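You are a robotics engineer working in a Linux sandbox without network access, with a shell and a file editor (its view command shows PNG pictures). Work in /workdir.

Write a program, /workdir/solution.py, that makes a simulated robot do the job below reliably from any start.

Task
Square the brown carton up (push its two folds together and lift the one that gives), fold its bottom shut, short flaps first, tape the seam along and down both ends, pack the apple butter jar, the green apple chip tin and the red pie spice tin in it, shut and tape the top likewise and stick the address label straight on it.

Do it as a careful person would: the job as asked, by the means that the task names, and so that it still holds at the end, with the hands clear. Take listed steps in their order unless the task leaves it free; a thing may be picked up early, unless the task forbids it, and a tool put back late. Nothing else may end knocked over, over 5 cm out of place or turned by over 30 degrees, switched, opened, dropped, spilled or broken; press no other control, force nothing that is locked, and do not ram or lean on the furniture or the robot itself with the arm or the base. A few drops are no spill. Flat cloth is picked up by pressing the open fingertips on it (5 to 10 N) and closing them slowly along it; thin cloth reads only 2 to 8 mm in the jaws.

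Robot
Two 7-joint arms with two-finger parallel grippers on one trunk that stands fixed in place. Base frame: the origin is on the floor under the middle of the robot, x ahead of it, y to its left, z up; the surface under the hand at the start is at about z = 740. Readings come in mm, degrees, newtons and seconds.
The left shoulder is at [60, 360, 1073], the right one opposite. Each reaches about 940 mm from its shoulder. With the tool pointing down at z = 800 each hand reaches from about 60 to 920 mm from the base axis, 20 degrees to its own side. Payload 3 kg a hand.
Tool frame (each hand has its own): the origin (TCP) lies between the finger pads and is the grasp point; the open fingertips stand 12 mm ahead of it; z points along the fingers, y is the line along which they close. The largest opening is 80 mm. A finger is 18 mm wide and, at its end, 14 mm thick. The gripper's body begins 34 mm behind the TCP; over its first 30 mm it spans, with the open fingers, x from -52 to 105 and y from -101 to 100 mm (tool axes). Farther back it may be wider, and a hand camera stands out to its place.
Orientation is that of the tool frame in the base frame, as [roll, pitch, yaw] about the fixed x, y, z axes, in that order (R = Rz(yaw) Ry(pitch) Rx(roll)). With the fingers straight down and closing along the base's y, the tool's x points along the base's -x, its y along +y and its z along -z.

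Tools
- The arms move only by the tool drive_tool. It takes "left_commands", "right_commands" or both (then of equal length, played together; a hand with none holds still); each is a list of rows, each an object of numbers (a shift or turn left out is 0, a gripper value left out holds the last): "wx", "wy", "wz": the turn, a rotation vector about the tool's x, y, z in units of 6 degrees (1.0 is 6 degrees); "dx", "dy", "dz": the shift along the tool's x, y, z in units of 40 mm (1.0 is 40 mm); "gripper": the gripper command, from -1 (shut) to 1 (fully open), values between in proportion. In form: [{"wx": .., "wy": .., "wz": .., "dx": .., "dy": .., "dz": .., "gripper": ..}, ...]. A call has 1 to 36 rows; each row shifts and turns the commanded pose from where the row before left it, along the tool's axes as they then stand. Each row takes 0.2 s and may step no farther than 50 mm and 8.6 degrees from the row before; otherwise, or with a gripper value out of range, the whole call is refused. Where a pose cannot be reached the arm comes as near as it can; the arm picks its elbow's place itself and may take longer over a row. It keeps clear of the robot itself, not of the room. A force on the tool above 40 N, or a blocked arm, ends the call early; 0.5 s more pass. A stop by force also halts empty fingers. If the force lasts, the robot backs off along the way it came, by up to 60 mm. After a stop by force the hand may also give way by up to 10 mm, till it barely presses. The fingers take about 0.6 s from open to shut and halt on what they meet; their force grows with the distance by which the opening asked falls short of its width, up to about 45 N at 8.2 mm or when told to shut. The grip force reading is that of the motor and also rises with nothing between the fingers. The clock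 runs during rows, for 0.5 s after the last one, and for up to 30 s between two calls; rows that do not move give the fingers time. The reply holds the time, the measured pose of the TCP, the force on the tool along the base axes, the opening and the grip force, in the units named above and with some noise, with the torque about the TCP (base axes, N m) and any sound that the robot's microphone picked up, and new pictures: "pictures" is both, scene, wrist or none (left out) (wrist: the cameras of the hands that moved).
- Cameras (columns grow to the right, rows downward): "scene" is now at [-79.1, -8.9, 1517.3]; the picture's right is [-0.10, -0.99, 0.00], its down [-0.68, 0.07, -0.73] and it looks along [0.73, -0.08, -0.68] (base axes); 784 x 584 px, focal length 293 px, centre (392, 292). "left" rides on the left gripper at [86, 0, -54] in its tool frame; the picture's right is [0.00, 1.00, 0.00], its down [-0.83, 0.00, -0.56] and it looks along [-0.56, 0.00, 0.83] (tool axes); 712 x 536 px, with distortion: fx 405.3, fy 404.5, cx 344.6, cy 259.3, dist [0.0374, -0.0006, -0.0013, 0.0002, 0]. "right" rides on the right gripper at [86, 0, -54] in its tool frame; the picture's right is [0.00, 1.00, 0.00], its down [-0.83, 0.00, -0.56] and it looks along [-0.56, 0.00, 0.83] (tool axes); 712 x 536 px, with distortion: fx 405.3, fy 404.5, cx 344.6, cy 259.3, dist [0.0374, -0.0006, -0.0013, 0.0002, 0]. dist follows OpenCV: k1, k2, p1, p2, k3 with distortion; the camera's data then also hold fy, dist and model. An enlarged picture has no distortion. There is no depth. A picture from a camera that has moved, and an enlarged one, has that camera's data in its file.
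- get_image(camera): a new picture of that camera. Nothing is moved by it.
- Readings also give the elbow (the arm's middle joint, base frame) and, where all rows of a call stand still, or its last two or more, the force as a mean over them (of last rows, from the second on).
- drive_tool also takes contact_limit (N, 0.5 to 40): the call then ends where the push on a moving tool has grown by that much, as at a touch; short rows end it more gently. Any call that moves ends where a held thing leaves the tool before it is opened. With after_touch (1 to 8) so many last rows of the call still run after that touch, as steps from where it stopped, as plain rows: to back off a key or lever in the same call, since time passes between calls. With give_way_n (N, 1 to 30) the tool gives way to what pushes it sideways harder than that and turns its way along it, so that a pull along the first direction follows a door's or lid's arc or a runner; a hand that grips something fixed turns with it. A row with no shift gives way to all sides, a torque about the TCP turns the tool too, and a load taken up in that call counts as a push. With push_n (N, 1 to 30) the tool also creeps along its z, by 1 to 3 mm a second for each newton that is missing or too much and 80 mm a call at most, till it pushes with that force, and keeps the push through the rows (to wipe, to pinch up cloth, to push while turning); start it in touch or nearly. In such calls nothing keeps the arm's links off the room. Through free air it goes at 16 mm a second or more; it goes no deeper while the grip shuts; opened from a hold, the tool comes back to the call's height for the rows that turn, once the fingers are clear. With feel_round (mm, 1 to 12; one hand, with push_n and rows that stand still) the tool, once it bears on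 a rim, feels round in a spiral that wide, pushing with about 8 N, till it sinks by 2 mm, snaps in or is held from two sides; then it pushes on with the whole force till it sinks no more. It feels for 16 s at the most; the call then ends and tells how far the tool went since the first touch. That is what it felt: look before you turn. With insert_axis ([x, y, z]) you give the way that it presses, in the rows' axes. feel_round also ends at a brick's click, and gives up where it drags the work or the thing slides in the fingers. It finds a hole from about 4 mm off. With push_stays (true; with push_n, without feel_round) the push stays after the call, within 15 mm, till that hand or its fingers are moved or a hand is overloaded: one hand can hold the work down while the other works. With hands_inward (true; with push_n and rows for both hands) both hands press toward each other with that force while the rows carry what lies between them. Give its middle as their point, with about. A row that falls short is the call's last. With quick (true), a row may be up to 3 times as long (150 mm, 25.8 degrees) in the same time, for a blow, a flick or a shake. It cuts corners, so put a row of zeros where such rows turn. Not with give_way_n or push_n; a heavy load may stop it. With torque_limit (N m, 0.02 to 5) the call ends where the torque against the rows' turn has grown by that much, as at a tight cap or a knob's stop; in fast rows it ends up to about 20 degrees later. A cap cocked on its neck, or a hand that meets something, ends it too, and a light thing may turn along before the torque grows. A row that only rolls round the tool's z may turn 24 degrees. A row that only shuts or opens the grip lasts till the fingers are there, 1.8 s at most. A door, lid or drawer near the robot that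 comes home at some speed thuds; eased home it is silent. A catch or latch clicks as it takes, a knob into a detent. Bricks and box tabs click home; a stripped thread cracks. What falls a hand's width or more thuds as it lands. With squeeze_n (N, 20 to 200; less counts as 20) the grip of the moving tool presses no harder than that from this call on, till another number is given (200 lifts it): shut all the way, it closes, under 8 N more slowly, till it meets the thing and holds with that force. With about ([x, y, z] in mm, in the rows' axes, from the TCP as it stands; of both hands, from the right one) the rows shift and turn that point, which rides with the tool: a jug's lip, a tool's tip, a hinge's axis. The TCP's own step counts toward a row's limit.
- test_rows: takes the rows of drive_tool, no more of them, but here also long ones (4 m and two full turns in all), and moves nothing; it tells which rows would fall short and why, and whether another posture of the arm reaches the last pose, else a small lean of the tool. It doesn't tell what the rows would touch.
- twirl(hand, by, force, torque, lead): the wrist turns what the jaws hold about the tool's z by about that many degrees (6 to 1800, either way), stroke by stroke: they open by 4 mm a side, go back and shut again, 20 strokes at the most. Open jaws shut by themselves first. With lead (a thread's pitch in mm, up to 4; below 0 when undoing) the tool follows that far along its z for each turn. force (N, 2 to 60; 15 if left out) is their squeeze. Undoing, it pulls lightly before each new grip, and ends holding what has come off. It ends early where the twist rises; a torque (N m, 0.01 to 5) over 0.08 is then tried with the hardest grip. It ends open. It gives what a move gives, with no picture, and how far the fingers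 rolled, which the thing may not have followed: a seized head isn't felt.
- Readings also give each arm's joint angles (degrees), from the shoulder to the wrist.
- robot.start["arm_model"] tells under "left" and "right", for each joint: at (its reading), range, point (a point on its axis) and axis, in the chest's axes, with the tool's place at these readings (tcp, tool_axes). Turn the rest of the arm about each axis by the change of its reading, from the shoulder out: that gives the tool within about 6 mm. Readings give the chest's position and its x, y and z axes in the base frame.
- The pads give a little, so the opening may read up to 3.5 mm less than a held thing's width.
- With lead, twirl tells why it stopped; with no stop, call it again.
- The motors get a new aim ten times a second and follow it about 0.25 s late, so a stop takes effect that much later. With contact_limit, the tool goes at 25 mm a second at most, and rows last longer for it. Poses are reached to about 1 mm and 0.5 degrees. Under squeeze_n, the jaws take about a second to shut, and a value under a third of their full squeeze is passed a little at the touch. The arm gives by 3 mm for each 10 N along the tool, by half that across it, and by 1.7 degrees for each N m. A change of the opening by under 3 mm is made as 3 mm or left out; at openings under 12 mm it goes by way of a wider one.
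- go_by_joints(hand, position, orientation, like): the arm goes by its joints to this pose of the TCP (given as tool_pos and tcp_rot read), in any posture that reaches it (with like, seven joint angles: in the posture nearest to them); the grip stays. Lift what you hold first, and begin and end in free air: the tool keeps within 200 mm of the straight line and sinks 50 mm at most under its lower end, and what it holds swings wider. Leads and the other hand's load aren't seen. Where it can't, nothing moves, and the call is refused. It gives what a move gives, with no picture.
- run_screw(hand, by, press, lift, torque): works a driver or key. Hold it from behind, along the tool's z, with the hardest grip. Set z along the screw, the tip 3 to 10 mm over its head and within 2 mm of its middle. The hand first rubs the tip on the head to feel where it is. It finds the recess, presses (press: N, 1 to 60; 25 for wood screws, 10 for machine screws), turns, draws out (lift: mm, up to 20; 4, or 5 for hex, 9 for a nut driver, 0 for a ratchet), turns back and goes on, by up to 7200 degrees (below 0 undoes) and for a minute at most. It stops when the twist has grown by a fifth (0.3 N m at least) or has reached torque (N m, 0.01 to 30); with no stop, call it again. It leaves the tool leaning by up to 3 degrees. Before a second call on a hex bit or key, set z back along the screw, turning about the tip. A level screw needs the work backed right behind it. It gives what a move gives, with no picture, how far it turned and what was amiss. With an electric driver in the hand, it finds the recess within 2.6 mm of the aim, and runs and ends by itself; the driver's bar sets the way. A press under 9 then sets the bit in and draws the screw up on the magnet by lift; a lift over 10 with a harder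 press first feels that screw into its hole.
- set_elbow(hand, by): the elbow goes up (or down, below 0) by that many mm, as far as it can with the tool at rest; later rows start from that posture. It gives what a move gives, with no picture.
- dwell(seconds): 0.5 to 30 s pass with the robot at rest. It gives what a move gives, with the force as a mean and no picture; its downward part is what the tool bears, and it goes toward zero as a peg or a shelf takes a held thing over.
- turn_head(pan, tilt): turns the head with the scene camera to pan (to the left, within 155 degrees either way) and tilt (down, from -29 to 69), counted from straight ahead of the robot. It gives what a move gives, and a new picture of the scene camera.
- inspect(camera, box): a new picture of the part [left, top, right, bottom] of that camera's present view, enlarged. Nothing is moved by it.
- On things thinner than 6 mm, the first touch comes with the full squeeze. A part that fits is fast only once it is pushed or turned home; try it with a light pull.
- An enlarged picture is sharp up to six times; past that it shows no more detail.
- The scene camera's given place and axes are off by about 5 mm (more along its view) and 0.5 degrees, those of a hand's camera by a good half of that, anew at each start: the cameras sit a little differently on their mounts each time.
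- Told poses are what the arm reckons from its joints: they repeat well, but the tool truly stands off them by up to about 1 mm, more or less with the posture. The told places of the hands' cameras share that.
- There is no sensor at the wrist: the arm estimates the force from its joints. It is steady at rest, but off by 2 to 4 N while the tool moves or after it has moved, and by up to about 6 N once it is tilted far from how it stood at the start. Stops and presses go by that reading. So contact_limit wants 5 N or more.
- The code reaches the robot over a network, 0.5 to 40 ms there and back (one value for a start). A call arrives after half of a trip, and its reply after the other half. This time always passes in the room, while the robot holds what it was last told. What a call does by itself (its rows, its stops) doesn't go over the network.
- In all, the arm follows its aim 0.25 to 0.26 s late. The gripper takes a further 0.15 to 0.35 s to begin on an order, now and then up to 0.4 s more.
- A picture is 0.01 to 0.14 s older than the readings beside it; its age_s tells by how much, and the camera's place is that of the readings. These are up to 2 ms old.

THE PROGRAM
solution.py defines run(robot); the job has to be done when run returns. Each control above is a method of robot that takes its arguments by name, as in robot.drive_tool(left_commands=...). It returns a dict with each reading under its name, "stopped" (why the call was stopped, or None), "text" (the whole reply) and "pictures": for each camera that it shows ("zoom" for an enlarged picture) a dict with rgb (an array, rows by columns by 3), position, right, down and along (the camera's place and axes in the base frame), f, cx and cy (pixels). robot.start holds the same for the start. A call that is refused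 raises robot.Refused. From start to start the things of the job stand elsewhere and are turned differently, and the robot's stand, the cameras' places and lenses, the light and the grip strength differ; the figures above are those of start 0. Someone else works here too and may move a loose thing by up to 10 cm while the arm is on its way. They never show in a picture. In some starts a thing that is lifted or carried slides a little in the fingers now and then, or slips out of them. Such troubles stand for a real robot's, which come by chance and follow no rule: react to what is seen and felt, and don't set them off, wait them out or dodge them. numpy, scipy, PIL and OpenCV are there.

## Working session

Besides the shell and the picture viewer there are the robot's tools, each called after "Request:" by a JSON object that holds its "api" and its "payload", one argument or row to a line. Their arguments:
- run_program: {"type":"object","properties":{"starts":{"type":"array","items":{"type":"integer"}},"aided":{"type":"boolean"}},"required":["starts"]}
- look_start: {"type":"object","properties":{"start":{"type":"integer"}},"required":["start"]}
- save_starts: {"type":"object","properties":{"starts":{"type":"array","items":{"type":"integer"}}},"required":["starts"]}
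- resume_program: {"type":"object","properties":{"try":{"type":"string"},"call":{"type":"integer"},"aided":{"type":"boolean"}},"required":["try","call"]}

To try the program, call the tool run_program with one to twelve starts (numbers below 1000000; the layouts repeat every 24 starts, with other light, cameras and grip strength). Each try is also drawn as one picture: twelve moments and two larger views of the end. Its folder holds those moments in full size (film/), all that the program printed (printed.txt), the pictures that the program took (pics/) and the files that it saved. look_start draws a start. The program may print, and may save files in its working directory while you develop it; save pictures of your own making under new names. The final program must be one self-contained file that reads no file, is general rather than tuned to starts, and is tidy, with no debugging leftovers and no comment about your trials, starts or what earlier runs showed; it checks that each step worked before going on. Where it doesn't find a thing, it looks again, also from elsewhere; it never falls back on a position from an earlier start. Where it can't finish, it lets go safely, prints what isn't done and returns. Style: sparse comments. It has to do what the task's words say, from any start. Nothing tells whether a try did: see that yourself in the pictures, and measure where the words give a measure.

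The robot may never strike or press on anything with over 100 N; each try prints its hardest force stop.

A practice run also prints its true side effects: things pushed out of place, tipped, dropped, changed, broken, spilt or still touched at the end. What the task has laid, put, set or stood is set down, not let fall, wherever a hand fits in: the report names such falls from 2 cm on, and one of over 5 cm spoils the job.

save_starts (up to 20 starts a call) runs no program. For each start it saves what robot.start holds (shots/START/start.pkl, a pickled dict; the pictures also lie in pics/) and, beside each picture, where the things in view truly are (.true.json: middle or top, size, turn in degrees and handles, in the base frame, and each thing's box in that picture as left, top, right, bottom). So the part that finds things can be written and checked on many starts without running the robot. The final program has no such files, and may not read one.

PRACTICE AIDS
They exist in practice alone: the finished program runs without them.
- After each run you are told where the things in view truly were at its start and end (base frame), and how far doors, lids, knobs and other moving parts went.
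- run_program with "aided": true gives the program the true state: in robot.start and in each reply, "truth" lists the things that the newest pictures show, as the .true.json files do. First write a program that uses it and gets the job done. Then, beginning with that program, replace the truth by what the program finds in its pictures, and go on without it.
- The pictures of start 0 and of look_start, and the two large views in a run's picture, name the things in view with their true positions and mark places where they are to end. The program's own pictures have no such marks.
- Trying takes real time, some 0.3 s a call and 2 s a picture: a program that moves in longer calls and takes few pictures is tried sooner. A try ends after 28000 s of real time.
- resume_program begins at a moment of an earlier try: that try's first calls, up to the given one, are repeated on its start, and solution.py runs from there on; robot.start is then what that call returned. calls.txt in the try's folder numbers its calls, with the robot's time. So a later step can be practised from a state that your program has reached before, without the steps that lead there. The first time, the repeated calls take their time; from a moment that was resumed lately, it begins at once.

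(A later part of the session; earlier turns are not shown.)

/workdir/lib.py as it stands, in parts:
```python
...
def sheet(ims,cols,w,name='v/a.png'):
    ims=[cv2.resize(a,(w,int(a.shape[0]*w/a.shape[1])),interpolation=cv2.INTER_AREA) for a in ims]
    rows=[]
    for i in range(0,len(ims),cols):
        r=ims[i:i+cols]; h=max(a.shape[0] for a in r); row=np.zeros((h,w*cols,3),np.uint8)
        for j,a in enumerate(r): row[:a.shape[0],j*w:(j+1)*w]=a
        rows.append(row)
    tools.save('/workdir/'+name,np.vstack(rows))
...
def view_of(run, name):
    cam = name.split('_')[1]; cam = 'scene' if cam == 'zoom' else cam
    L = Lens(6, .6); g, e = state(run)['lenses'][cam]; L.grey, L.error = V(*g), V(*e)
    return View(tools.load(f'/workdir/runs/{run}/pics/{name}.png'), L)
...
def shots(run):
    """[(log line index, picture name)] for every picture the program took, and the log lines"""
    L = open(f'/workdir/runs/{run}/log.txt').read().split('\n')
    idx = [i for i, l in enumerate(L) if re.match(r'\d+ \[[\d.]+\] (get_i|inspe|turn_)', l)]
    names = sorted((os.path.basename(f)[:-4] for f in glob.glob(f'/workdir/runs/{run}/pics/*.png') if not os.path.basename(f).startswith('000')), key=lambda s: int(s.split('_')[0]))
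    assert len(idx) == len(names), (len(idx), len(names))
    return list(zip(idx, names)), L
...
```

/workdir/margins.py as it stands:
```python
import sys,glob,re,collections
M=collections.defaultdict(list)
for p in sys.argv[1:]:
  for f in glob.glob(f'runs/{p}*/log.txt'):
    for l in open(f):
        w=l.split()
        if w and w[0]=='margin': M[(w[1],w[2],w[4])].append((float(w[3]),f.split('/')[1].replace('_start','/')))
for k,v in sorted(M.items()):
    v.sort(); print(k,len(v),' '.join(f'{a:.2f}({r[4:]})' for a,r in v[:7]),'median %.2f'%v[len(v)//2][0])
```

Request:
{"api": "run_program", "payload": {
  "starts": [142,143,144,145,146,147,148,149,150,151,152,153],
  "aided": true
}}

```text
start 142: the program ran to its end; ended at 1016 s after 464 calls; force stops 0; side effects: none; picture: runs/084_start142/film.png
truly, at the start (base frame, mm): brown carton middle [587.0, 181.0, 742.0], turned -88.0 degrees; apple butter jar middle [789.0, 324.0, 773.0], turned 128.0 degrees; brown carton inside top [543.0, 180.0, 813.0], turned -88.0 degrees; green apple chip tin middle [836.0, 224.0, 775.0], turned 150.0 degrees; red pie spice tin middle [604.0, 394.0, 767.0], turned 114.0 degrees; address label middle [720.0, -196.0, 815.0], turned -84.0 degrees; brown carton back bottom flap middle [506.0, 38.0, 751.0], turned to 0.0 degrees (shut 90.0, open 0.0); brown carton back wall middle [592.0, 41.0, 751.0], turned to 178.0 degrees (shut 90.0, open 0.0); brown carton back top flap middle [679.0, 45.0, 751.0], turned to 0.0 degrees (shut 90.0, open 0.0); brown carton front bottom flap middle [501.0, 178.0, 742.0], turned to 0.0 degrees (shut 90.0, open 0.0); brown carton left bottom flap middle [504.0, 208.0, 748.0], turned to 0.0 degrees (shut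 90.0, open 0.0); brown carton left wall middle [586.0, 211.0, 748.0], turned to 2.0 degrees (shut 90.0, open 0.0); label feeder middle [746.0, -194.0, 777.0], turned -84.0 degrees; brown carton left top flap middle [669.0, 214.0, 748.0], turned to 0.0 degrees (shut 90.0, open 0.0); brown carton front top flap middle [674.0, 184.0, 742.0], turned to 0.0 degrees (shut 90.0, open 0.0)
truly, at the end (base frame, mm): brown carton middle [610.0, -61.0, 792.0], turned -179.0 degrees; address label middle [604.0, -20.0, 845.0], turned -89.0 degrees; red tape gun middle [695.0, -423.0, 769.0], turned 13.0 degrees
truly, parts that move: brown carton back bottom flap turns from 90 (shut) to 0 (open) degrees: 0 at the start, -13.8 to 90.3 on the way, 90 at the end; brown carton back wall turns from 90 (shut) to 0 (open) degrees: 178 at the start, 45 to 178 on the way, 90.1 at the end; brown carton back top flap turns from 90 (shut) to 0 (open) degrees: 0 at the start, -97.8 to 90.1 on the way, 90 at the end; brown carton front bottom flap turns from 90 (shut) to 0 (open) degrees: 0 at the start, -0.2 to 90.3 on the way, 90 at the end; brown carton left bottom flap turns from 90 (shut) to 0 (open) degrees: 0 at the start, 0 to 110.7 on the way, 89.7 at the end; brown carton left wall turns from 90 (shut) to 0 (open) degrees: 2 at the start, 2 to 135 on the way, 89.9 at the end; brown carton left top flap turns from 90 (shut) to 0 (open) degrees: 0 at the start, -8.3 to 106.2 on the way, 89.7 at the end; brown carton front top flap turns from 90 (shut) to 0 (open) degrees: 0 at the start, -95.9 to 90.1 on the way, 90 at the end
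done to gunback, call 464

start 143: the program ran to its end; ended at 1015 s after 474 calls; force stops 0; side effects: none; picture: runs/084_start143/film.png
truly, at the start (base frame, mm): brown carton middle [709.0, 43.0, 742.0], turned -78.0 degrees; apple butter jar middle [865.0, 303.0, 773.0], turned 65.0 degrees; brown carton inside top [666.0, 34.0, 813.0], turned -78.0 degrees; green apple chip tin middle [765.0, 343.0, 775.0], turned -168.0 degrees; red pie spice tin middle [555.0, 189.0, 767.0], turned -149.0 degrees; address label middle [632.0, -300.0, 815.0], turned -89.0 degrees; brown carton back bottom flap middle [654.0, -112.0, 751.0], turned to 0.0 degrees (shut 90.0, open 0.0); label feeder middle [658.0, -300.0, 777.0], turned -89.0 degrees; brown carton back wall middle [739.0, -93.0, 751.0], turned to 178.0 degrees (shut 90.0, open 0.0); brown carton back top flap middle [823.0, -75.0, 751.0], turned to 0.0 degrees (shut 90.0, open 0.0); brown carton front bottom flap middle [625.0, 25.0, 742.0], turned to 0.0 degrees (shut 90.0, open 0.0); brown carton left bottom flap middle [622.0, 55.0, 748.0], turned to 0.0 degrees (shut 90.0, open 0.0); brown carton left wall middle [703.0, 73.0, 748.0], turned to 2.0 degrees (shut 90.0, open 0.0); brown carton front top flap middle [794.0, 62.0, 742.0], turned to 0.0 degrees (shut 90.0, open 0.0); brown carton left top flap middle [783.0, 90.0, 748.0], turned to 0.0 degrees (shut 90.0, open 0.0); red tape gun middle [770.0, -472.0, 769.0], turned 7.0 degrees
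truly, at the end (base frame, mm): brown carton middle [606.0, -60.0, 792.0], turned -179.0 degrees; address label middle [603.0, -16.0, 845.0], turned -89.0 degrees; label feeder middle [658.0, -300.0, 777.0], turned -89.0 degrees; red tape gun middle [770.0, -475.0, 769.0], turned 7.0 degrees
truly, parts that move: brown carton back bottom flap turns from 90 (shut) to 0 (open) degrees: 0 at the start, -16.2 to 90.3 on the way, 90 at the end; brown carton back wall turns from 90 (shut) to 0 (open) degrees: 178 at the start, 45 to 178 on the way, 90.1 at the end; brown carton back top flap turns from 90 (shut) to 0 (open) degrees: 0 at the start, -98.1 to 90.3 on the way, 90.3 at the end; brown carton front bottom flap turns from 90 (shut) to 0 (open) degrees: 0 at the start, -0.3 to 90.3 on the way, 90 at the end; brown carton left bottom flap turns from 90 (shut) to 0 (open) degrees: 0 at the start, 0 to 112.7 on the way, 89.7 at the end; brown carton left wall turns from 90 (shut) to 0 (open) degrees: 2 at the start, 2 to 135 on the way, 89.9 at the end; brown carton front top flap turns from 90 (shut) to 0 (open) degrees: 0 at the start, -97.1 to 90.3 on the way, 90.3 at the end; brown carton left top flap turns from 90 (shut) to 0 (open) degrees: 0 at the start, -10.1 to 107 on the way, 89.9 at the end
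Trying again: stopped in row 5 (left hand): the held thing left the tool; the commanded pose is now the measured one
done to gunback, call 474

start 144: the program ran to its end; ended at 1021 s after 465 calls; force stops 0; side effects: none; picture: runs/084_start144/film.png
truly, at the start (base frame, mm): brown carton middle [646.0, -33.0, 742.0], turned -85.0 degrees; apple butter jar middle [726.0, 272.0, 773.0], turned 1.0 degrees; brown carton inside top [601.0, -38.0, 813.0], turned -85.0 degrees; green apple chip tin middle [732.0, 158.0, 775.0], turned -71.0 degrees; red pie spice tin middle [810.0, 46.0, 767.0], turned 113.0 degrees; address label middle [626.0, -371.0, 815.0], turned -71.0 degrees; brown carton back wall middle [659.0, -173.0, 751.0], turned to 178.0 degrees (shut 90.0, open 0.0); label feeder middle [650.0, -362.0, 777.0], turned -71.0 degrees; brown carton back bottom flap middle [573.0, -181.0, 751.0], turned to 0.0 degrees (shut 90.0, open 0.0); brown carton back top flap middle [745.0, -164.0, 751.0], turned to 0.0 degrees (shut 90.0, open 0.0); brown carton front bottom flap middle [560.0, -42.0, 742.0], turned to 0.0 degrees (shut 90.0, open 0.0); brown carton left wall middle [643.0, -3.0, 748.0], turned to 2.0 degrees (shut 90.0, open 0.0); brown carton front top flap middle [731.0, -25.0, 742.0], turned to 0.0 degrees (shut 90.0, open 0.0); brown carton left bottom flap middle [561.0, -11.0, 748.0], turned to 0.0 degrees (shut 90.0, open 0.0); brown carton left top flap middle [725.0, 5.0, 748.0], turned to 0.0 degrees (shut 90.0, open 0.0); red tape gun middle [732.0, -526.0, 769.0], turned -7.0 degrees
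truly, at the end (base frame, mm): brown carton middle [606.0, -59.0, 792.0], turned -179.0 degrees; address label middle [601.0, -15.0, 845.0], turned -88.0 degrees; label feeder middle [650.0, -362.0, 777.0], turned -71.0 degrees; red tape gun middle [733.0, -532.0, 769.0], turned -7.0 degrees
truly, parts that move: brown carton back wall turns from 90 (shut) to 0 (open) degrees: 178 at the start, 45 to 178 on the way, 90.2 at the end; brown carton back bottom flap turns from 90 (shut) to 0 (open) degrees: 0 at the start, -10.2 to 90.2 on the way, 90 at the end; brown carton back top flap turns from 90 (shut) to 0 (open) degrees: 0 at the start, -98.4 to 90.2 on the way, 90.1 at the end; brown carton front bottom flap turns from 90 (shut) to 0 (open) degrees: 0 at the start, 0 to 90.3 on the way, 90 at the end; brown carton left wall turns from 90 (shut) to 0 (open) degrees: 2 at the start, 2 to 135 on the way, 89.8 at the end; brown carton front top flap turns from 90 (shut) to 0 (open) degrees: 0 at the start, -97.1 to 90.3 on the way, 90.2 at the end; brown carton left bottom flap turns from 90 (shut) to 0 (open) degrees: 0 at the start, 0 to 111 on the way, 89.7 at the end; brown carton left top flap turns from 90 (shut) to 0 (open) degrees: 0 at the start, -6.2 to 108.4 on the way, 89.8 at the end
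done to gunback, call 465

start 145: the program ran to its end; ended at 1036 s after 478 calls; force stops 0; side effects: none; picture: runs/084_start145/film.png
truly, at the start (base frame, mm): brown carton middle [730.0, -40.0, 742.0], turned -90.0 degrees; apple butter jar middle [653.0, 194.0, 773.0], turned -56.0 degrees; brown carton inside top [685.0, -40.0, 813.0], turned -90.0 degrees; green apple chip tin middle [687.0, 276.0, 775.0], turned 80.0 degrees; red pie spice tin middle [719.0, 100.0, 767.0], turned -21.0 degrees; address label middle [650.0, -390.0, 815.0], turned -90.0 degrees; brown carton back bottom flap middle [644.0, -180.0, 751.0], turned to 0.0 degrees (shut 90.0, open 0.0); label feeder middle [676.0, -390.0, 777.0], turned -90.0 degrees; brown carton back wall middle [730.0, -180.0, 751.0], turned to 178.0 degrees (shut 90.0, open 0.0); brown carton front bottom flap middle [644.0, -40.0, 742.0], turned to 0.0 degrees (shut 90.0, open 0.0); brown carton left bottom flap middle [648.0, -10.0, 748.0], turned to 0.0 degrees (shut 90.0, open 0.0); brown carton back top flap middle [816.0, -180.0, 751.0], turned to 0.0 degrees (shut 90.0, open 0.0); brown carton left wall middle [730.0, -10.0, 748.0], turned to 2.0 degrees (shut 90.0, open 0.0); brown carton front top flap middle [816.0, -40.0, 742.0], turned to 0.0 degrees (shut 90.0, open 0.0); brown carton left top flap middle [812.0, -10.0, 748.0], turned to 0.0 degrees (shut 90.0, open 0.0); red tape gun middle [779.0, -526.0, 769.0], turned 10.0 degrees
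truly, at the end (base frame, mm): brown carton middle [643.0, -83.0, 792.0], turned 177.0 degrees; address label middle [644.0, -38.0, 845.0], turned -92.0 degrees; label feeder middle [676.0, -390.0, 777.0], turned -90.0 degrees
truly, parts that move: brown carton back bottom flap turns from 90 (shut) to 0 (open) degrees: 0 at the start, -11.5 to 90.3 on the way, 90 at the end; brown carton back wall turns from 90 (shut) to 0 (open) degrees: 178 at the start, 45 to 178 on the way, 90.2 at the end; brown carton front bottom flap turns from 90 (shut) to 0 (open) degrees: 0 at the start, -0.4 to 90.3 on the way, 90 at the end; brown carton left bottom flap turns from 90 (shut) to 0 (open) degrees: 0 at the start, 0 to 111 on the way, 89.7 at the end; brown carton back top flap turns from 90 (shut) to 0 (open) degrees: 0 at the start, -95.2 to 90.1 on the way, 90 at the end; brown carton left wall turns from 90 (shut) to 0 (open) degrees: 2 at the start, 2 to 135 on the way, 89.8 at the end; brown carton front top flap turns from 90 (shut) to 0 (open) degrees: 0 at the start, -96.6 to 90.1 on the way, 90 at the end; brown carton left top flap turns from 90 (shut) to 0 (open) degrees: 0 at the start, -7.5 to 107.3 on the way, 89.7 at the end
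done to gunback, call 478

start 146: the program ran to its end; ended at 1031 s after 478 calls; force stops 0; side effects: none; picture: runs/084_start146/film.png
truly, at the start (base frame, mm): brown carton middle [658.0, 51.0, 742.0], turned -65.0 degrees; apple butter jar middle [588.0, 221.0, 773.0], turned -140.0 degrees; brown carton inside top [618.0, 32.0, 813.0], turned -65.0 degrees; green apple chip tin middle [638.0, 328.0, 775.0], turned 119.0 degrees; red pie spice tin middle [732.0, 236.0, 767.0], turned 157.0 degrees; address label middle [673.0, -275.0, 815.0], turned -77.0 degrees; brown carton back bottom flap middle [638.0, -113.0, 751.0], turned to 0.0 degrees (shut 90.0, open 0.0); label feeder middle [698.0, -269.0, 777.0], turned -77.0 degrees; brown carton back wall middle [716.0, -77.0, 751.0], turned to 178.0 degrees (shut 90.0, open 0.0); brown carton back top flap middle [795.0, -41.0, 751.0], turned to 0.0 degrees (shut 90.0, open 0.0); brown carton front bottom flap middle [580.0, 15.0, 742.0], turned to 0.0 degrees (shut 90.0, open 0.0); brown carton left bottom flap middle [571.0, 44.0, 748.0], turned to 0.0 degrees (shut 90.0, open 0.0); brown carton left wall middle [646.0, 78.0, 748.0], turned to 2.0 degrees (shut 90.0, open 0.0); brown carton front top flap middle [737.0, 87.0, 742.0], turned to 0.0 degrees (shut 90.0, open 0.0); brown carton left top flap middle [721.0, 112.0, 748.0], turned to 0.0 degrees (shut 90.0, open 0.0); leaflet middle [993.0, -105.0, 873.0], turned -94.0 degrees
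truly, at the end (base frame, mm): brown carton middle [610.0, -60.0, 792.0], turned -179.0 degrees; address label middle [604.0, -16.0, 845.0], turned -89.0 degrees; label feeder middle [698.0, -269.0, 777.0], turned -77.0 degrees
truly, parts that move: brown carton back bottom flap turns from 90 (shut) to 0 (open) degrees: 0 at the start, -10.6 to 90.2 on the way, 90 at the end; brown carton back wall turns from 90 (shut) to 0 (open) degrees: 178 at the start, 45 to 178 on the way, 90.1 at the end; brown carton back top flap turns from 90 (shut) to 0 (open) degrees: 0 at the start, -97.3 to 90.3 on the way, 90.2 at the end; brown carton front bottom flap turns from 90 (shut) to 0 (open) degrees: 0 at the start, -0.3 to 90.3 on the way, 90 at the end; brown carton left bottom flap turns from 90 (shut) to 0 (open) degrees: 0 at the start, 0 to 111.2 on the way, 89.7 at the end; brown carton left wall turns from 90 (shut) to 0 (open) degrees: 2 at the start, 2 to 135 on the way, 89.9 at the end; brown carton front top flap turns from 90 (shut) to 0 (open) degrees: 0 at the start, -98.6 to 90.3 on the way, 90.2 at the end; brown carton left top flap turns from 90 (shut) to 0 (open) degrees: 0 at the start, -6 to 107.2 on the way, 89.9 at the end
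done to gunback, call 478

start 147: the program ran to its end; ended at 1026 s after 476 calls; force stops 0; side effects: none; picture: runs/084_start147/film.png
truly, at the start (base frame, mm): brown carton middle [680.0, 110.0, 742.0], turned -90.0 degrees; apple butter jar middle [656.0, 328.0, 773.0], turned -22.0 degrees; brown carton inside top [635.0, 110.0, 813.0], turned -90.0 degrees; green apple chip tin middle [789.0, 412.0, 775.0], turned -95.0 degrees; red pie spice tin middle [800.0, 318.0, 767.0], turned -49.0 degrees; address label middle [600.0, -240.0, 815.0], turned -90.0 degrees; brown carton back bottom flap middle [594.0, -30.0, 751.0], turned to 0.0 degrees (shut 90.0, open 0.0); label feeder middle [626.0, -240.0, 777.0], turned -90.0 degrees; brown carton back wall middle [680.0, -30.0, 751.0], turned to 178.0 degrees (shut 90.0, open 0.0); brown carton back top flap middle [766.0, -30.0, 751.0], turned to 0.0 degrees (shut 90.0, open 0.0); brown carton front bottom flap middle [594.0, 110.0, 742.0], turned to 0.0 degrees (shut 90.0, open 0.0); brown carton left bottom flap middle [598.0, 140.0, 748.0], turned to 0.0 degrees (shut 90.0, open 0.0); brown carton left wall middle [680.0, 140.0, 748.0], turned to 2.0 degrees (shut 90.0, open 0.0); brown carton front top flap middle [766.0, 110.0, 742.0], turned to 0.0 degrees (shut 90.0, open 0.0); brown carton left top flap middle [762.0, 140.0, 748.0], turned to 0.0 degrees (shut 90.0, open 0.0); red tape gun middle [729.0, -376.0, 769.0], turned 10.0 degrees
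truly, at the end (base frame, mm): brown carton middle [611.0, -57.0, 792.0], turned -179.0 degrees; address label middle [608.0, -12.0, 845.0], turned -89.0 degrees; label feeder middle [626.0, -240.0, 777.0], turned -90.0 degrees; red tape gun middle [729.0, -387.0, 769.0], turned 10.0 degrees
truly, parts that move: brown carton back bottom flap turns from 90 (shut) to 0 (open) degrees: 0 at the start, -15.6 to 90.3 on the way, 90 at the end; brown carton back wall turns from 90 (shut) to 0 (open) degrees: 178 at the start, 45 to 178 on the way, 90.1 at the end; brown carton back top flap turns from 90 (shut) to 0 (open) degrees: 0 at the start, -97.8 to 90.1 on the way, 90 at the end; brown carton front bottom flap turns from 90 (shut) to 0 (open) degrees: 0 at the start, -0.2 to 90.3 on the way, 90 at the end; brown carton left bottom flap turns from 90 (shut) to 0 (open) degrees: 0 at the start, 0 to 111.1 on the way, 89.7 at the end; brown carton left wall turns from 90 (shut) to 0 (open) degrees: 2 at the start, 2 to 135 on the way, 89.9 at the end; brown carton front top flap turns from 90 (shut) to 0 (open) degrees: 0 at the start, -97.3 to 90 on the way, 90 at the end; brown carton left top flap turns from 90 (shut) to 0 (open) degrees: 0 at the start, -8.7 to 106.8 on the way, 89.7 at the end
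done to gunback, call 476

start 148: the program ran to its end; ended at 1016 s after 455 calls; force stops 0; side effects: none; picture: runs/084_start148/film.png
truly, at the start (base frame, mm): brown carton middle [699.0, -10.0, 742.0], turned -98.0 degrees; apple butter jar middle [664.0, 163.0, 773.0], turned 157.0 degrees; brown carton inside top [655.0, -3.0, 813.0], turned -98.0 degrees; green apple chip tin middle [726.0, 317.0, 775.0], turned 114.0 degrees; red pie spice tin middle [747.0, 179.0, 767.0], turned -142.0 degrees; address label middle [646.0, -312.0, 815.0], turned -94.0 degrees; label feeder middle [672.0, -314.0, 777.0], turned -94.0 degrees; brown carton back bottom flap middle [594.0, -136.0, 751.0], turned to 0.0 degrees (shut 90.0, open 0.0); brown carton back wall middle [680.0, -148.0, 751.0], turned to 178.0 degrees (shut 90.0, open 0.0); brown carton back top flap middle [765.0, -160.0, 751.0], turned to 0.0 degrees (shut 90.0, open 0.0); brown carton front bottom flap middle [614.0, 2.0, 742.0], turned to 0.0 degrees (shut 90.0, open 0.0); brown carton left bottom flap middle [622.0, 32.0, 748.0], turned to 0.0 degrees (shut 90.0, open 0.0); brown carton left wall middle [703.0, 20.0, 748.0], turned to 2.0 degrees (shut 90.0, open 0.0); brown carton front top flap middle [785.0, -21.0, 742.0], turned to 0.0 degrees (shut 90.0, open 0.0); brown carton left top flap middle [785.0, 9.0, 748.0], turned to 0.0 degrees (shut 90.0, open 0.0); red tape gun middle [829.0, -489.0, 769.0], turned 13.0 degrees
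truly, at the end (base frame, mm): brown carton middle [644.0, -92.0, 792.0], turned 180.0 degrees; address label middle [642.0, -50.0, 845.0], turned -91.0 degrees; label feeder middle [672.0, -314.0, 777.0], turned -94.0 degrees
truly, parts that move: brown carton back bottom flap turns from 90 (shut) to 0 (open) degrees: 0 at the start, -14.3 to 90.1 on the way, 90 at the end; brown carton back wall turns from 90 (shut) to 0 (open) degrees: 178 at the start, 45 to 178 on the way, 90.1 at the end; brown carton back top flap turns from 90 (shut) to 0 (open) degrees: 0 at the start, -96.2 to 90.3 on the way, 90.3 at the end; brown carton front bottom flap turns from 90 (shut) to 0 (open) degrees: 0 at the start, -0.4 to 90.1 on the way, 90 at the end; brown carton left bottom flap turns from 90 (shut) to 0 (open) degrees: 0 at the start, 0 to 111.4 on the way, 89.7 at the end; brown carton left wall turns from 90 (shut) to 0 (open) degrees: 2 at the start, 2 to 135 on the way, 89.9 at the end; brown carton front top flap turns from 90 (shut) to 0 (open) degrees: 0 at the start, -95.2 to 90.3 on the way, 90.3 at the end; brown carton left top flap turns from 90 (shut) to 0 (open) degrees: 0 at the start, -9 to 106.7 on the way, 89.9 at the end
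done to gunback, call 455

start 149: the program ran to its end; ended at 1058 s after 489 calls; force stops 0; side effects: none; picture: runs/084_start149/film.png
truly, at the start (base frame, mm): apple butter jar middle [683.0, 303.0, 773.0], turned 45.0 degrees; brown carton inside top [772.0, 41.0, 813.0], turned 172.0 degrees; green apple chip tin middle [787.0, 392.0, 775.0], turned -169.0 degrees; red pie spice tin middle [829.0, 176.0, 767.0], turned 45.0 degrees; address label middle [600.0, -240.0, 815.0], turned -90.0 degrees; label feeder middle [626.0, -240.0, 777.0], turned -90.0 degrees; brown carton back top flap middle [616.0, -70.0, 751.0], turned to 0.0 degrees (shut 90.0, open 0.0); brown carton right top flap middle [586.0, -62.0, 744.0], turned to -0.0 degrees (shut 90.0, open 0.0); brown carton back wall middle [627.0, 15.0, 751.0], turned to 178.0 degrees (shut 90.0, open 0.0); brown carton right wall middle [597.0, 19.0, 744.0], turned to 2.0 degrees (shut 90.0, open 0.0); brown carton right bottom flap middle [608.0, 101.0, 744.0], turned to -0.0 degrees (shut 90.0, open 0.0); brown carton back bottom flap middle [639.0, 101.0, 751.0], turned to 0.0 degrees (shut 90.0, open 0.0); brown carton front top flap middle [754.0, -89.0, 742.0], turned to 0.0 degrees (shut 90.0, open 0.0); brown carton left top flap middle [785.0, -89.0, 748.0], turned to 0.0 degrees (shut 90.0, open 0.0); red tape gun middle [729.0, -376.0, 769.0], turned 10.0 degrees; brown carton left wall middle [796.0, -7.0, 748.0], turned to 2.0 degrees (shut 90.0, open 0.0)
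truly, at the end (base frame, mm): brown carton middle [608.0, -64.0, 792.0], turned -178.0 degrees; address label middle [606.0, -20.0, 845.0], turned -88.0 degrees; label feeder middle [626.0, -240.0, 777.0], turned -90.0 degrees; red tape gun middle [728.0, -376.0, 769.0], turned 10.0 degrees
truly, parts that move: brown carton back top flap turns from 90 (shut) to 0 (open) degrees: 0 at the start, -95.6 to 90.2 on the way, 90.2 at the end; brown carton right top flap turns from 90 (shut) to 0 (open) degrees: -0 at the start, -0 to 106.7 on the way, 89.9 at the end; brown carton back wall turns from 90 (shut) to 0 (open) degrees: 178 at the start, 45 to 178 on the way, 90.2 at the end; brown carton right wall turns from 90 (shut) to 0 (open) degrees: 2 at the start, 2 to 135 on the way, 89.8 at the end; brown carton right bottom flap turns from 90 (shut) to 0 (open) degrees: -0 at the start, -0.1 to 111.9 on the way, 89.8 at the end; brown carton back bottom flap turns from 90 (shut) to 0 (open) degrees: 0 at the start, -15.8 to 90.3 on the way, 90 at the end; brown carton front top flap turns from 90 (shut) to 0 (open) degrees: 0 at the start, -96 to 90.2 on the way, 90.2 at the end; brown carton left top flap turns from 90 (shut) to 0 (open) degrees: 0 at the start, -9.5 to 107.9 on the way, 89.9 at the end
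done to gunback, call 489

start 150: the program ran to its end; ended at 998 s after 455 calls; force stops 0; side effects: none; picture: runs/084_start150/film.png
truly, at the start (base frame, mm): brown carton middle [648.0, 80.0, 742.0], turned -72.0 degrees; apple butter jar middle [591.0, 297.0, 773.0], turned 178.0 degrees; brown carton inside top [606.0, 66.0, 813.0], turned -72.0 degrees; green apple chip tin middle [807.0, 351.0, 775.0], turned -105.0 degrees; red pie spice tin middle [728.0, 383.0, 767.0], turned 83.0 degrees; address label middle [542.0, -258.0, 815.0], turned -107.0 degrees; label feeder middle [566.0, -266.0, 777.0], turned -107.0 degrees; brown carton back bottom flap middle [609.0, -80.0, 751.0], turned to 0.0 degrees (shut 90.0, open 0.0); brown carton back wall middle [691.0, -53.0, 751.0], turned to 178.0 degrees (shut 90.0, open 0.0); brown carton front bottom flap middle [566.0, 53.0, 742.0], turned to 0.0 degrees (shut 90.0, open 0.0); brown carton left bottom flap middle [560.0, 83.0, 748.0], turned to 0.0 degrees (shut 90.0, open 0.0); brown carton left wall middle [639.0, 108.0, 748.0], turned to 2.0 degrees (shut 90.0, open 0.0); brown carton back top flap middle [774.0, -26.0, 751.0], turned to 0.0 degrees (shut 90.0, open 0.0); brown carton left top flap middle [717.0, 134.0, 748.0], turned to 0.0 degrees (shut 90.0, open 0.0); red tape gun middle [722.0, -434.0, 769.0], turned -12.0 degrees; brown carton front top flap middle [730.0, 107.0, 742.0], turned to 0.0 degrees (shut 90.0, open 0.0)
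truly, at the end (base frame, mm): brown carton middle [611.0, -58.0, 792.0], turned -179.0 degrees; address label middle [605.0, -12.0, 845.0], turned -89.0 degrees; label feeder middle [566.0, -266.0, 777.0], turned -107.0 degrees; red tape gun middle [719.0, -434.0, 769.0], turned -12.0 degrees
truly, parts that move: brown carton back bottom flap turns from 90 (shut) to 0 (open) degrees: 0 at the start, -14.8 to 90.3 on the way, 90 at the end; brown carton back wall turns from 90 (shut) to 0 (open) degrees: 178 at the start, 45 to 178 on the way, 90.2 at the end; brown carton front bottom flap turns from 90 (shut) to 0 (open) degrees: 0 at the start, -0.7 to 90.3 on the way, 90 at the end; brown carton left bottom flap turns from 90 (shut) to 0 (open) degrees: 0 at the start, 0 to 111.7 on the way, 89.7 at the end; brown carton left wall turns from 90 (shut) to 0 (open) degrees: 2 at the start, 2 to 135 on the way, 89.8 at the end; brown carton back top flap turns from 90 (shut) to 0 (open) degrees: 0 at the start, -97.5 to 90.3 on the way, 90.3 at the end; brown carton left top flap turns from 90 (shut) to 0 (open) degrees: 0 at the start, -9.4 to 107.5 on the way, 89.9 at the end; brown carton front top flap turns from 90 (shut) to 0 (open) degrees: 0 at the start, -96.9 to 90.3 on the way, 90.3 at the end
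done to gunback, call 455

start 151: the program ran to its end; ended at 1050 s after 495 calls; force stops 0; side effects: none; picture: runs/084_start151/film.png
truly, at the start (base frame, mm): brown carton middle [697.0, 163.0, 742.0], turned -79.0 degrees; apple butter jar middle [721.0, 321.0, 773.0], turned -121.0 degrees; brown carton inside top [653.0, 155.0, 813.0], turned -79.0 degrees; green apple chip tin middle [851.0, 395.0, 775.0], turned -156.0 degrees; red pie spice tin middle [554.0, 312.0, 767.0], turned -173.0 degrees; address label middle [579.0, -167.0, 815.0], turned -87.0 degrees; label feeder middle [605.0, -166.0, 777.0], turned -87.0 degrees; brown carton back bottom flap middle [638.0, 10.0, 751.0], turned to 0.0 degrees (shut 90.0, open 0.0); brown carton right bottom flap middle [647.0, -19.0, 744.0], turned to -0.0 degrees (shut 90.0, open 0.0); brown carton left bottom flap middle [611.0, 178.0, 748.0], turned to 0.0 degrees (shut 90.0, open 0.0); brown carton front bottom flap middle [612.0, 147.0, 742.0], turned to 0.0 degrees (shut 90.0, open 0.0); brown carton back wall middle [723.0, 26.0, 751.0], turned to 178.0 degrees (shut 90.0, open 0.0)
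truly, at the end (base frame, mm): brown carton middle [609.0, -40.0, 792.0], turned -179.0 degrees; address label middle [605.0, 4.0, 845.0], turned -88.0 degrees; label feeder middle [605.0, -166.0, 777.0], turned -87.0 degrees
truly, parts that move: brown carton back bottom flap turns from 90 (shut) to 0 (open) degrees: 0 at the start, -11 to 90.3 on the way, 90 at the end; brown carton right bottom flap turns from 90 (shut) to 0 (open) degrees: -0 at the start, -0 to 114 on the way, 89.8 at the end; brown carton left bottom flap turns from 90 (shut) to 0 (open) degrees: 0 at the start, 0 to 112.6 on the way, 89.7 at the end; brown carton front bottom flap turns from 90 (shut) to 0 (open) degrees: 0 at the start, -0.3 to 90.3 on the way, 90 at the end; brown carton back wall turns from 90 (shut) to 0 (open) degrees: 178 at the start, 45 to 178 on the way, 90.1 at the end; brown carton left wall turns from 90 (shut) to 0 (open) degrees: 2 at the start, 2 to 135 on the way, 89.9 at the end; brown carton back top flap turns from 90 (shut) to 0 (open) degrees: 0 at the start, -95.5 to 90.2 on the way, 90.2 at the end; brown carton left top flap turns from 90 (shut) to 0 (open) degrees: 0 at the start, -6 to 107 on the way, 89.9 at the end
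Trying again: the red pie spice tin is not where it was
Trying again: stopped in row 8 (right hand): the held thing left the tool; the commanded pose is now the measured one
done to gunback, call 495

start 152: the program ran to its end; ended at 1044 s after 468 calls; force stops 0; side effects: none; picture: runs/084_start152/film.png
truly, at the start (base frame, mm): brown carton middle [676.0, 35.0, 742.0], turned -95.0 degrees; apple butter jar middle [713.0, 202.0, 773.0], turned -156.0 degrees; brown carton inside top [631.0, 38.0, 813.0], turned -95.0 degrees; green apple chip tin middle [920.0, 117.0, 775.0], turned 140.0 degrees; red pie spice tin middle [721.0, 314.0, 767.0], turned 102.0 degrees; address label middle [704.0, -290.0, 815.0], turned -91.0 degrees; brown carton right bottom flap middle [579.0, -128.0, 744.0], turned to -0.0 degrees (shut 90.0, open 0.0); brown carton back bottom flap middle [578.0, -97.0, 751.0], turned to 0.0 degrees (shut 90.0, open 0.0); brown carton right wall middle [661.0, -135.0, 744.0], turned to 2.0 degrees (shut 90.0, open 0.0); brown carton back wall middle [664.0, -105.0, 751.0], turned to 178.0 degrees (shut 90.0, open 0.0); label feeder middle [730.0, -290.0, 777.0], turned -91.0 degrees; brown carton left bottom flap middle [596.0, 72.0, 748.0], turned to 0.0 degrees (shut 90.0, open 0.0); brown carton back top flap middle [750.0, -112.0, 751.0], turned to 0.0 degrees (shut 90.0, open 0.0); brown carton front bottom flap middle [590.0, 42.0, 742.0], turned to 0.0 degrees (shut 90.0, open 0.0); brown carton left wall middle [678.0, 65.0, 748.0], turned to 2.0 degrees (shut 90.0, open 0.0); brown carton left top flap middle [760.0, 57.0, 748.0], turned to 0.0 degrees (shut 90.0, open 0.0)
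truly, at the end (base frame, mm): brown carton middle [644.0, -86.0, 792.0], turned 178.0 degrees; address label middle [643.0, -43.0, 845.0], turned -91.0 degrees; label feeder middle [730.0, -290.0, 777.0], turned -91.0 degrees
truly, parts that move: brown carton right bottom flap turns from 90 (shut) to 0 (open) degrees: -0 at the start, -0 to 111.4 on the way, 89.7 at the end; brown carton back bottom flap turns from 90 (shut) to 0 (open) degrees: 0 at the start, -11.5 to 90.3 on the way, 90 at the end; brown carton right wall turns from 90 (shut) to 0 (open) degrees: 2 at the start, 2 to 135 on the way, 89.9 at the end; brown carton back wall turns from 90 (shut) to 0 (open) degrees: 178 at the start, 45 to 178 on the way, 90.1 at the end; brown carton left bottom flap turns from 90 (shut) to 0 (open) degrees: 0 at the start, 0 to 110.8 on the way, 89.7 at the end; brown carton back top flap turns from 90 (shut) to 0 (open) degrees: 0 at the start, -98.2 to 90.2 on the way, 90.1 at the end; brown carton front bottom flap turns from 90 (shut) to 0 (open) degrees: 0 at the start, -0.1 to 90.3 on the way, 90 at the end; brown carton left wall turns from 90 (shut) to 0 (open) degrees: 2 at the start, 2 to 135 on the way, 89.9 at the end
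done to gunback, call 468

start 153: the program ran to its end; ended at 993 s after 470 calls; force stops 0; side effects: none; picture: runs/084_start153/film.png
truly, at the start (base frame, mm): brown carton middle [608.0, 5.0, 742.0], turned -96.0 degrees; apple butter jar middle [306.0, -37.0, 773.0], turned 36.0 degrees; brown carton inside top [564.0, 9.0, 813.0], turned -96.0 degrees; green apple chip tin middle [480.0, 324.0, 775.0], turned -75.0 degrees; red pie spice tin middle [359.0, 152.0, 767.0], turned -9.0 degrees; address label middle [331.0, -328.0, 815.0], turned -113.0 degrees; brown carton back wall middle [594.0, -134.0, 751.0], turned to 178.0 degrees (shut 90.0, open 0.0); brown carton back bottom flap middle [508.0, -126.0, 751.0], turned to 0.0 degrees (shut 90.0, open 0.0); brown carton back top flap middle [680.0, -143.0, 751.0], turned to 0.0 degrees (shut 90.0, open 0.0); brown carton front bottom flap middle [522.0, 14.0, 742.0], turned to 0.0 degrees (shut 90.0, open 0.0); brown carton left wall middle [611.0, 35.0, 748.0], turned to 2.0 degrees (shut 90.0, open 0.0); brown carton front top flap middle [694.0, -4.0, 742.0], turned to 0.0 degrees (shut 90.0, open 0.0); brown carton left bottom flap middle [529.0, 43.0, 748.0], turned to 0.0 degrees (shut 90.0, open 0.0); leaflet middle [837.0, -36.0, 873.0], turned -95.0 degrees; brown carton left top flap middle [693.0, 26.0, 748.0], turned to 0.0 degrees (shut 90.0, open 0.0); label feeder middle [355.0, -338.0, 777.0], turned -113.0 degrees
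truly, at the end (base frame, mm): brown carton middle [533.0, 11.0, 792.0], turned -170.0 degrees; address label middle [524.0, 56.0, 845.0], turned -81.0 degrees; label feeder middle [355.0, -338.0, 777.0], turned -113.0 degrees; red tape gun middle [539.0, -531.0, 769.0], turned 3.0 degrees; brown carton back top flap middle [514.0, 118.0, 843.0], turned to 90.3 degrees (shut 90.0, open 0.0); brown carton back wall middle [508.0, 153.0, 792.0], turned to 90.2 degrees (shut 90.0, open 0.0); brown carton right top flap middle [455.0, 71.0, 839.0], turned to 89.9 degrees (shut 90.0, open 0.0); brown carton left top flap middle [586.0, 93.0, 839.0], turned to 89.9 degrees (shut 90.0, open 0.0)
truly, parts that move: brown carton back wall turns from 90 (shut) to 0 (open) degrees: 178 at the start, 45 to 178 on the way, 90.2 at the end; brown carton back bottom flap turns from 90 (shut) to 0 (open) degrees: 0 at the start, -12 to 90.3 on the way, 90 at the end; brown carton back top flap turns from 90 (shut) to 0 (open) degrees: 0 at the start, -98.9 to 90.3 on the way, 90.3 at the end; brown carton front bottom flap turns from 90 (shut) to 0 (open) degrees: 0 at the start, 0 to 90.3 on the way, 90 at the end; brown carton left wall turns from 90 (shut) to 0 (open) degrees: 2 at the start, 2 to 135 on the way, 89.8 at the end; brown carton front top flap turns from 90 (shut) to 0 (open) degrees: 0 at the start, -96.7 to 90.3 on the way, 90.3 at the end; brown carton left bottom flap turns from 90 (shut) to 0 (open) degrees: 0 at the start, 0 to 111.1 on the way, 89.7 at the end; brown carton left top flap turns from 90 (shut) to 0 (open) degrees: 0 at the start, -14.8 to 107.3 on the way, 89.9 at the end
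Trying again: the red pie spice tin is not where it was
done to gunback, call 470
```

```bash
cd /workdir; python3 margins.py 084; ls runs/078_start56 runs/078_start56/pics | tail -22; tail -25 runs/078_start56/solution.py; ls dev
```

```text
('locate_lying>locate_box', 'card', '0.7') 24 0.88(153) 0.88(153) 0.90(147) 0.93(142) 0.93(142) 0.98(152) 0.99(152) median 1.00
('locate_standing>locate_box', 'card', '0.7') 326 0.84(145) 0.84(148) 0.84(148) 0.84(148) 0.85(145) 0.85(145) 0.85(146) median 0.96
('press_label>label_on_top', 'white', '0.6') 24 1.00(142) 1.00(142) 1.00(143) 1.00(143) 1.00(144) 1.00(144) 1.00(145) median 1.00
('return_gun>locate_gun', 'red', '0.6') 12 0.96(149) 0.96(150) 0.97(143) 0.97(147) 0.98(142) 0.98(145) 0.98(148) median 0.98
('search>find_good', 'gold', '0.6') 74 0.87(151) 0.89(151) 0.89(151) 0.89(151) 0.91(151) 0.96(142) 0.97(148) median 1.00
('search>find_good', 'green', '0.6') 86 1.00(142) 1.00(142) 1.00(142) 1.00(142) 1.00(142) 1.00(142) 1.00(142) median 1.00
('search>find_good', 'red', '0.6') 99 1.00(142) 1.00(142) 1.00(142) 1.00(142) 1.00(142) 1.00(142) 1.00(142) median 1.00
('search>find_gun', 'red', '0.6') 56 0.95(145) 0.95(147) 0.96(142) 0.96(142) 0.96(142) 0.96(142) 0.96(143) median 0.96
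('search>find_label', 'white', '0.6') 24 0.96(142) 0.96(142) 0.97(150) 0.97(150) 0.98(152) 0.98(152) 0.99(144) median 1.00
('take_gun>locate_gun', 'red', '0.6') 29 0.95(150) 0.95(151) 0.96(143) 0.96(148) 0.96(149) 0.97(142) 0.97(145) median 0.98
('take_label>locate_label', 'white', '0.6') 12 0.97(142) 0.99(153) 1.00(143) 1.00(144) 1.00(145) 1.00(146) 1.00(147) median 1.00
('taped12', 'x', '0.25') 48 0.64(153) 0.66(146) 0.67(146) 0.67(149) 0.73(153) 0.76(148) 0.76(151) median 0.90
('taped31', 'x', '0.08') 36 0.11(150) 0.11(150) 0.11(150) 0.14(142) 0.14(142) 0.14(142) 0.35(152) median 0.51
('white_on_feeder', 'x', '0.25') 24 0.00(153) 0.01(143) 0.01(144) 0.01(147) 0.01(151) 0.01(152) 0.02(145) median 0.55
165_left.json
165_left.png
173_zoom.json
173_zoom.png
175_left.json
175_left.png
178_zoom.json
178_zoom.png
180_left.json
180_left.png
182_zoom.json
182_zoom.png
184_right.json
184_right.png
190_right.json
190_right.png
202_zoom.json
202_zoom.png
203_zoom.json
203_zoom.png
205_right.json
205_right.png
    return r

DROPS = [([703, -289], 0.5), ([633, -301], 1.0), ([543, -258], 1.33), ([603, -239], 1.66), ([579, -166], 2.0), ([593, -270], 2.5), ([627, -299], 3.0), ([542, -213], 4.0), ([700, -249], 4.5), ([574, -332], 1.85), ([568, -320], 2.2), ([706, -255], 4.75)]
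def drop_gun(job):
    arms = job.arms
    w = min(DROPS, key=lambda d: apart(d[0], job.label))[1]
    locate_standing(job, SPRUNG, SHUT, close=True)
    job.attempt(take_gun)
    hold_flaps(job)
    top = job.rim() + 1.75
    g = gun_way(job)
    way = g + [roller_at(job, 140, top + 45, -4), roller_at(job, -60, top + 80, 0), g[2]]
    k = int(w)
    arms.go('right', way[:k + 1] + [between(way[k], way[k + 1], w - k)], step=25, turn=6)
    arms.grip('right', 50, wait=10)
    arms.let_go()
    job.eyes.zoom_across(job.eyes.table.left - 1300, 100); job.eyes.zoom_across(-300, job.eyes.table.left)
    job.eyes.look_over('right', (800, -200), 420, 230); arms.home()
    print('dropped at', w)
def run(robot):
    job = run_stages(robot, None, 'fold1')
    drop_gun(job)
    dump(job, 'drop', job.arms.robot.n)
    print('call', job.arms.robot.n)
STATE, BASE = None, 0
_tail.py
base.py
dbg.py
e1.py
e2.py
e3.py
e4.py
e60.py
e61.py
ed.py
log.py
mk.sh
r.py
r_full.py
s1.json
s1.py
s2.py
s3.py
s4.py
s_gun0.json
s_sq25.json
sol_055.py
stages.py
survey.py
x1.py
x2.py
x20.py
x21.py
x22.py
x3.py
x4.py
x5.py
x6.py
x7.py
x8.py
x9.py
```

```bash
cd /workdir; cat > t12.py <<'E'
from lib import *
ims=[]
for n in (56,71,54,29,41,31,42,35,37):
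    run=f'078_start{n}'; S,L=shots(run)
    v=view_of(run,S[-3][1]); im=v.rgb.clip(0,255).astype(np.uint8)[100:500]
    im=cv2.putText(im.copy(),str(n),(10,30),0,1,(0,255,255),2); ims.append(im)
sheet(ims,3,640)
E
python3 t12.py
```

```text
(no output)
```

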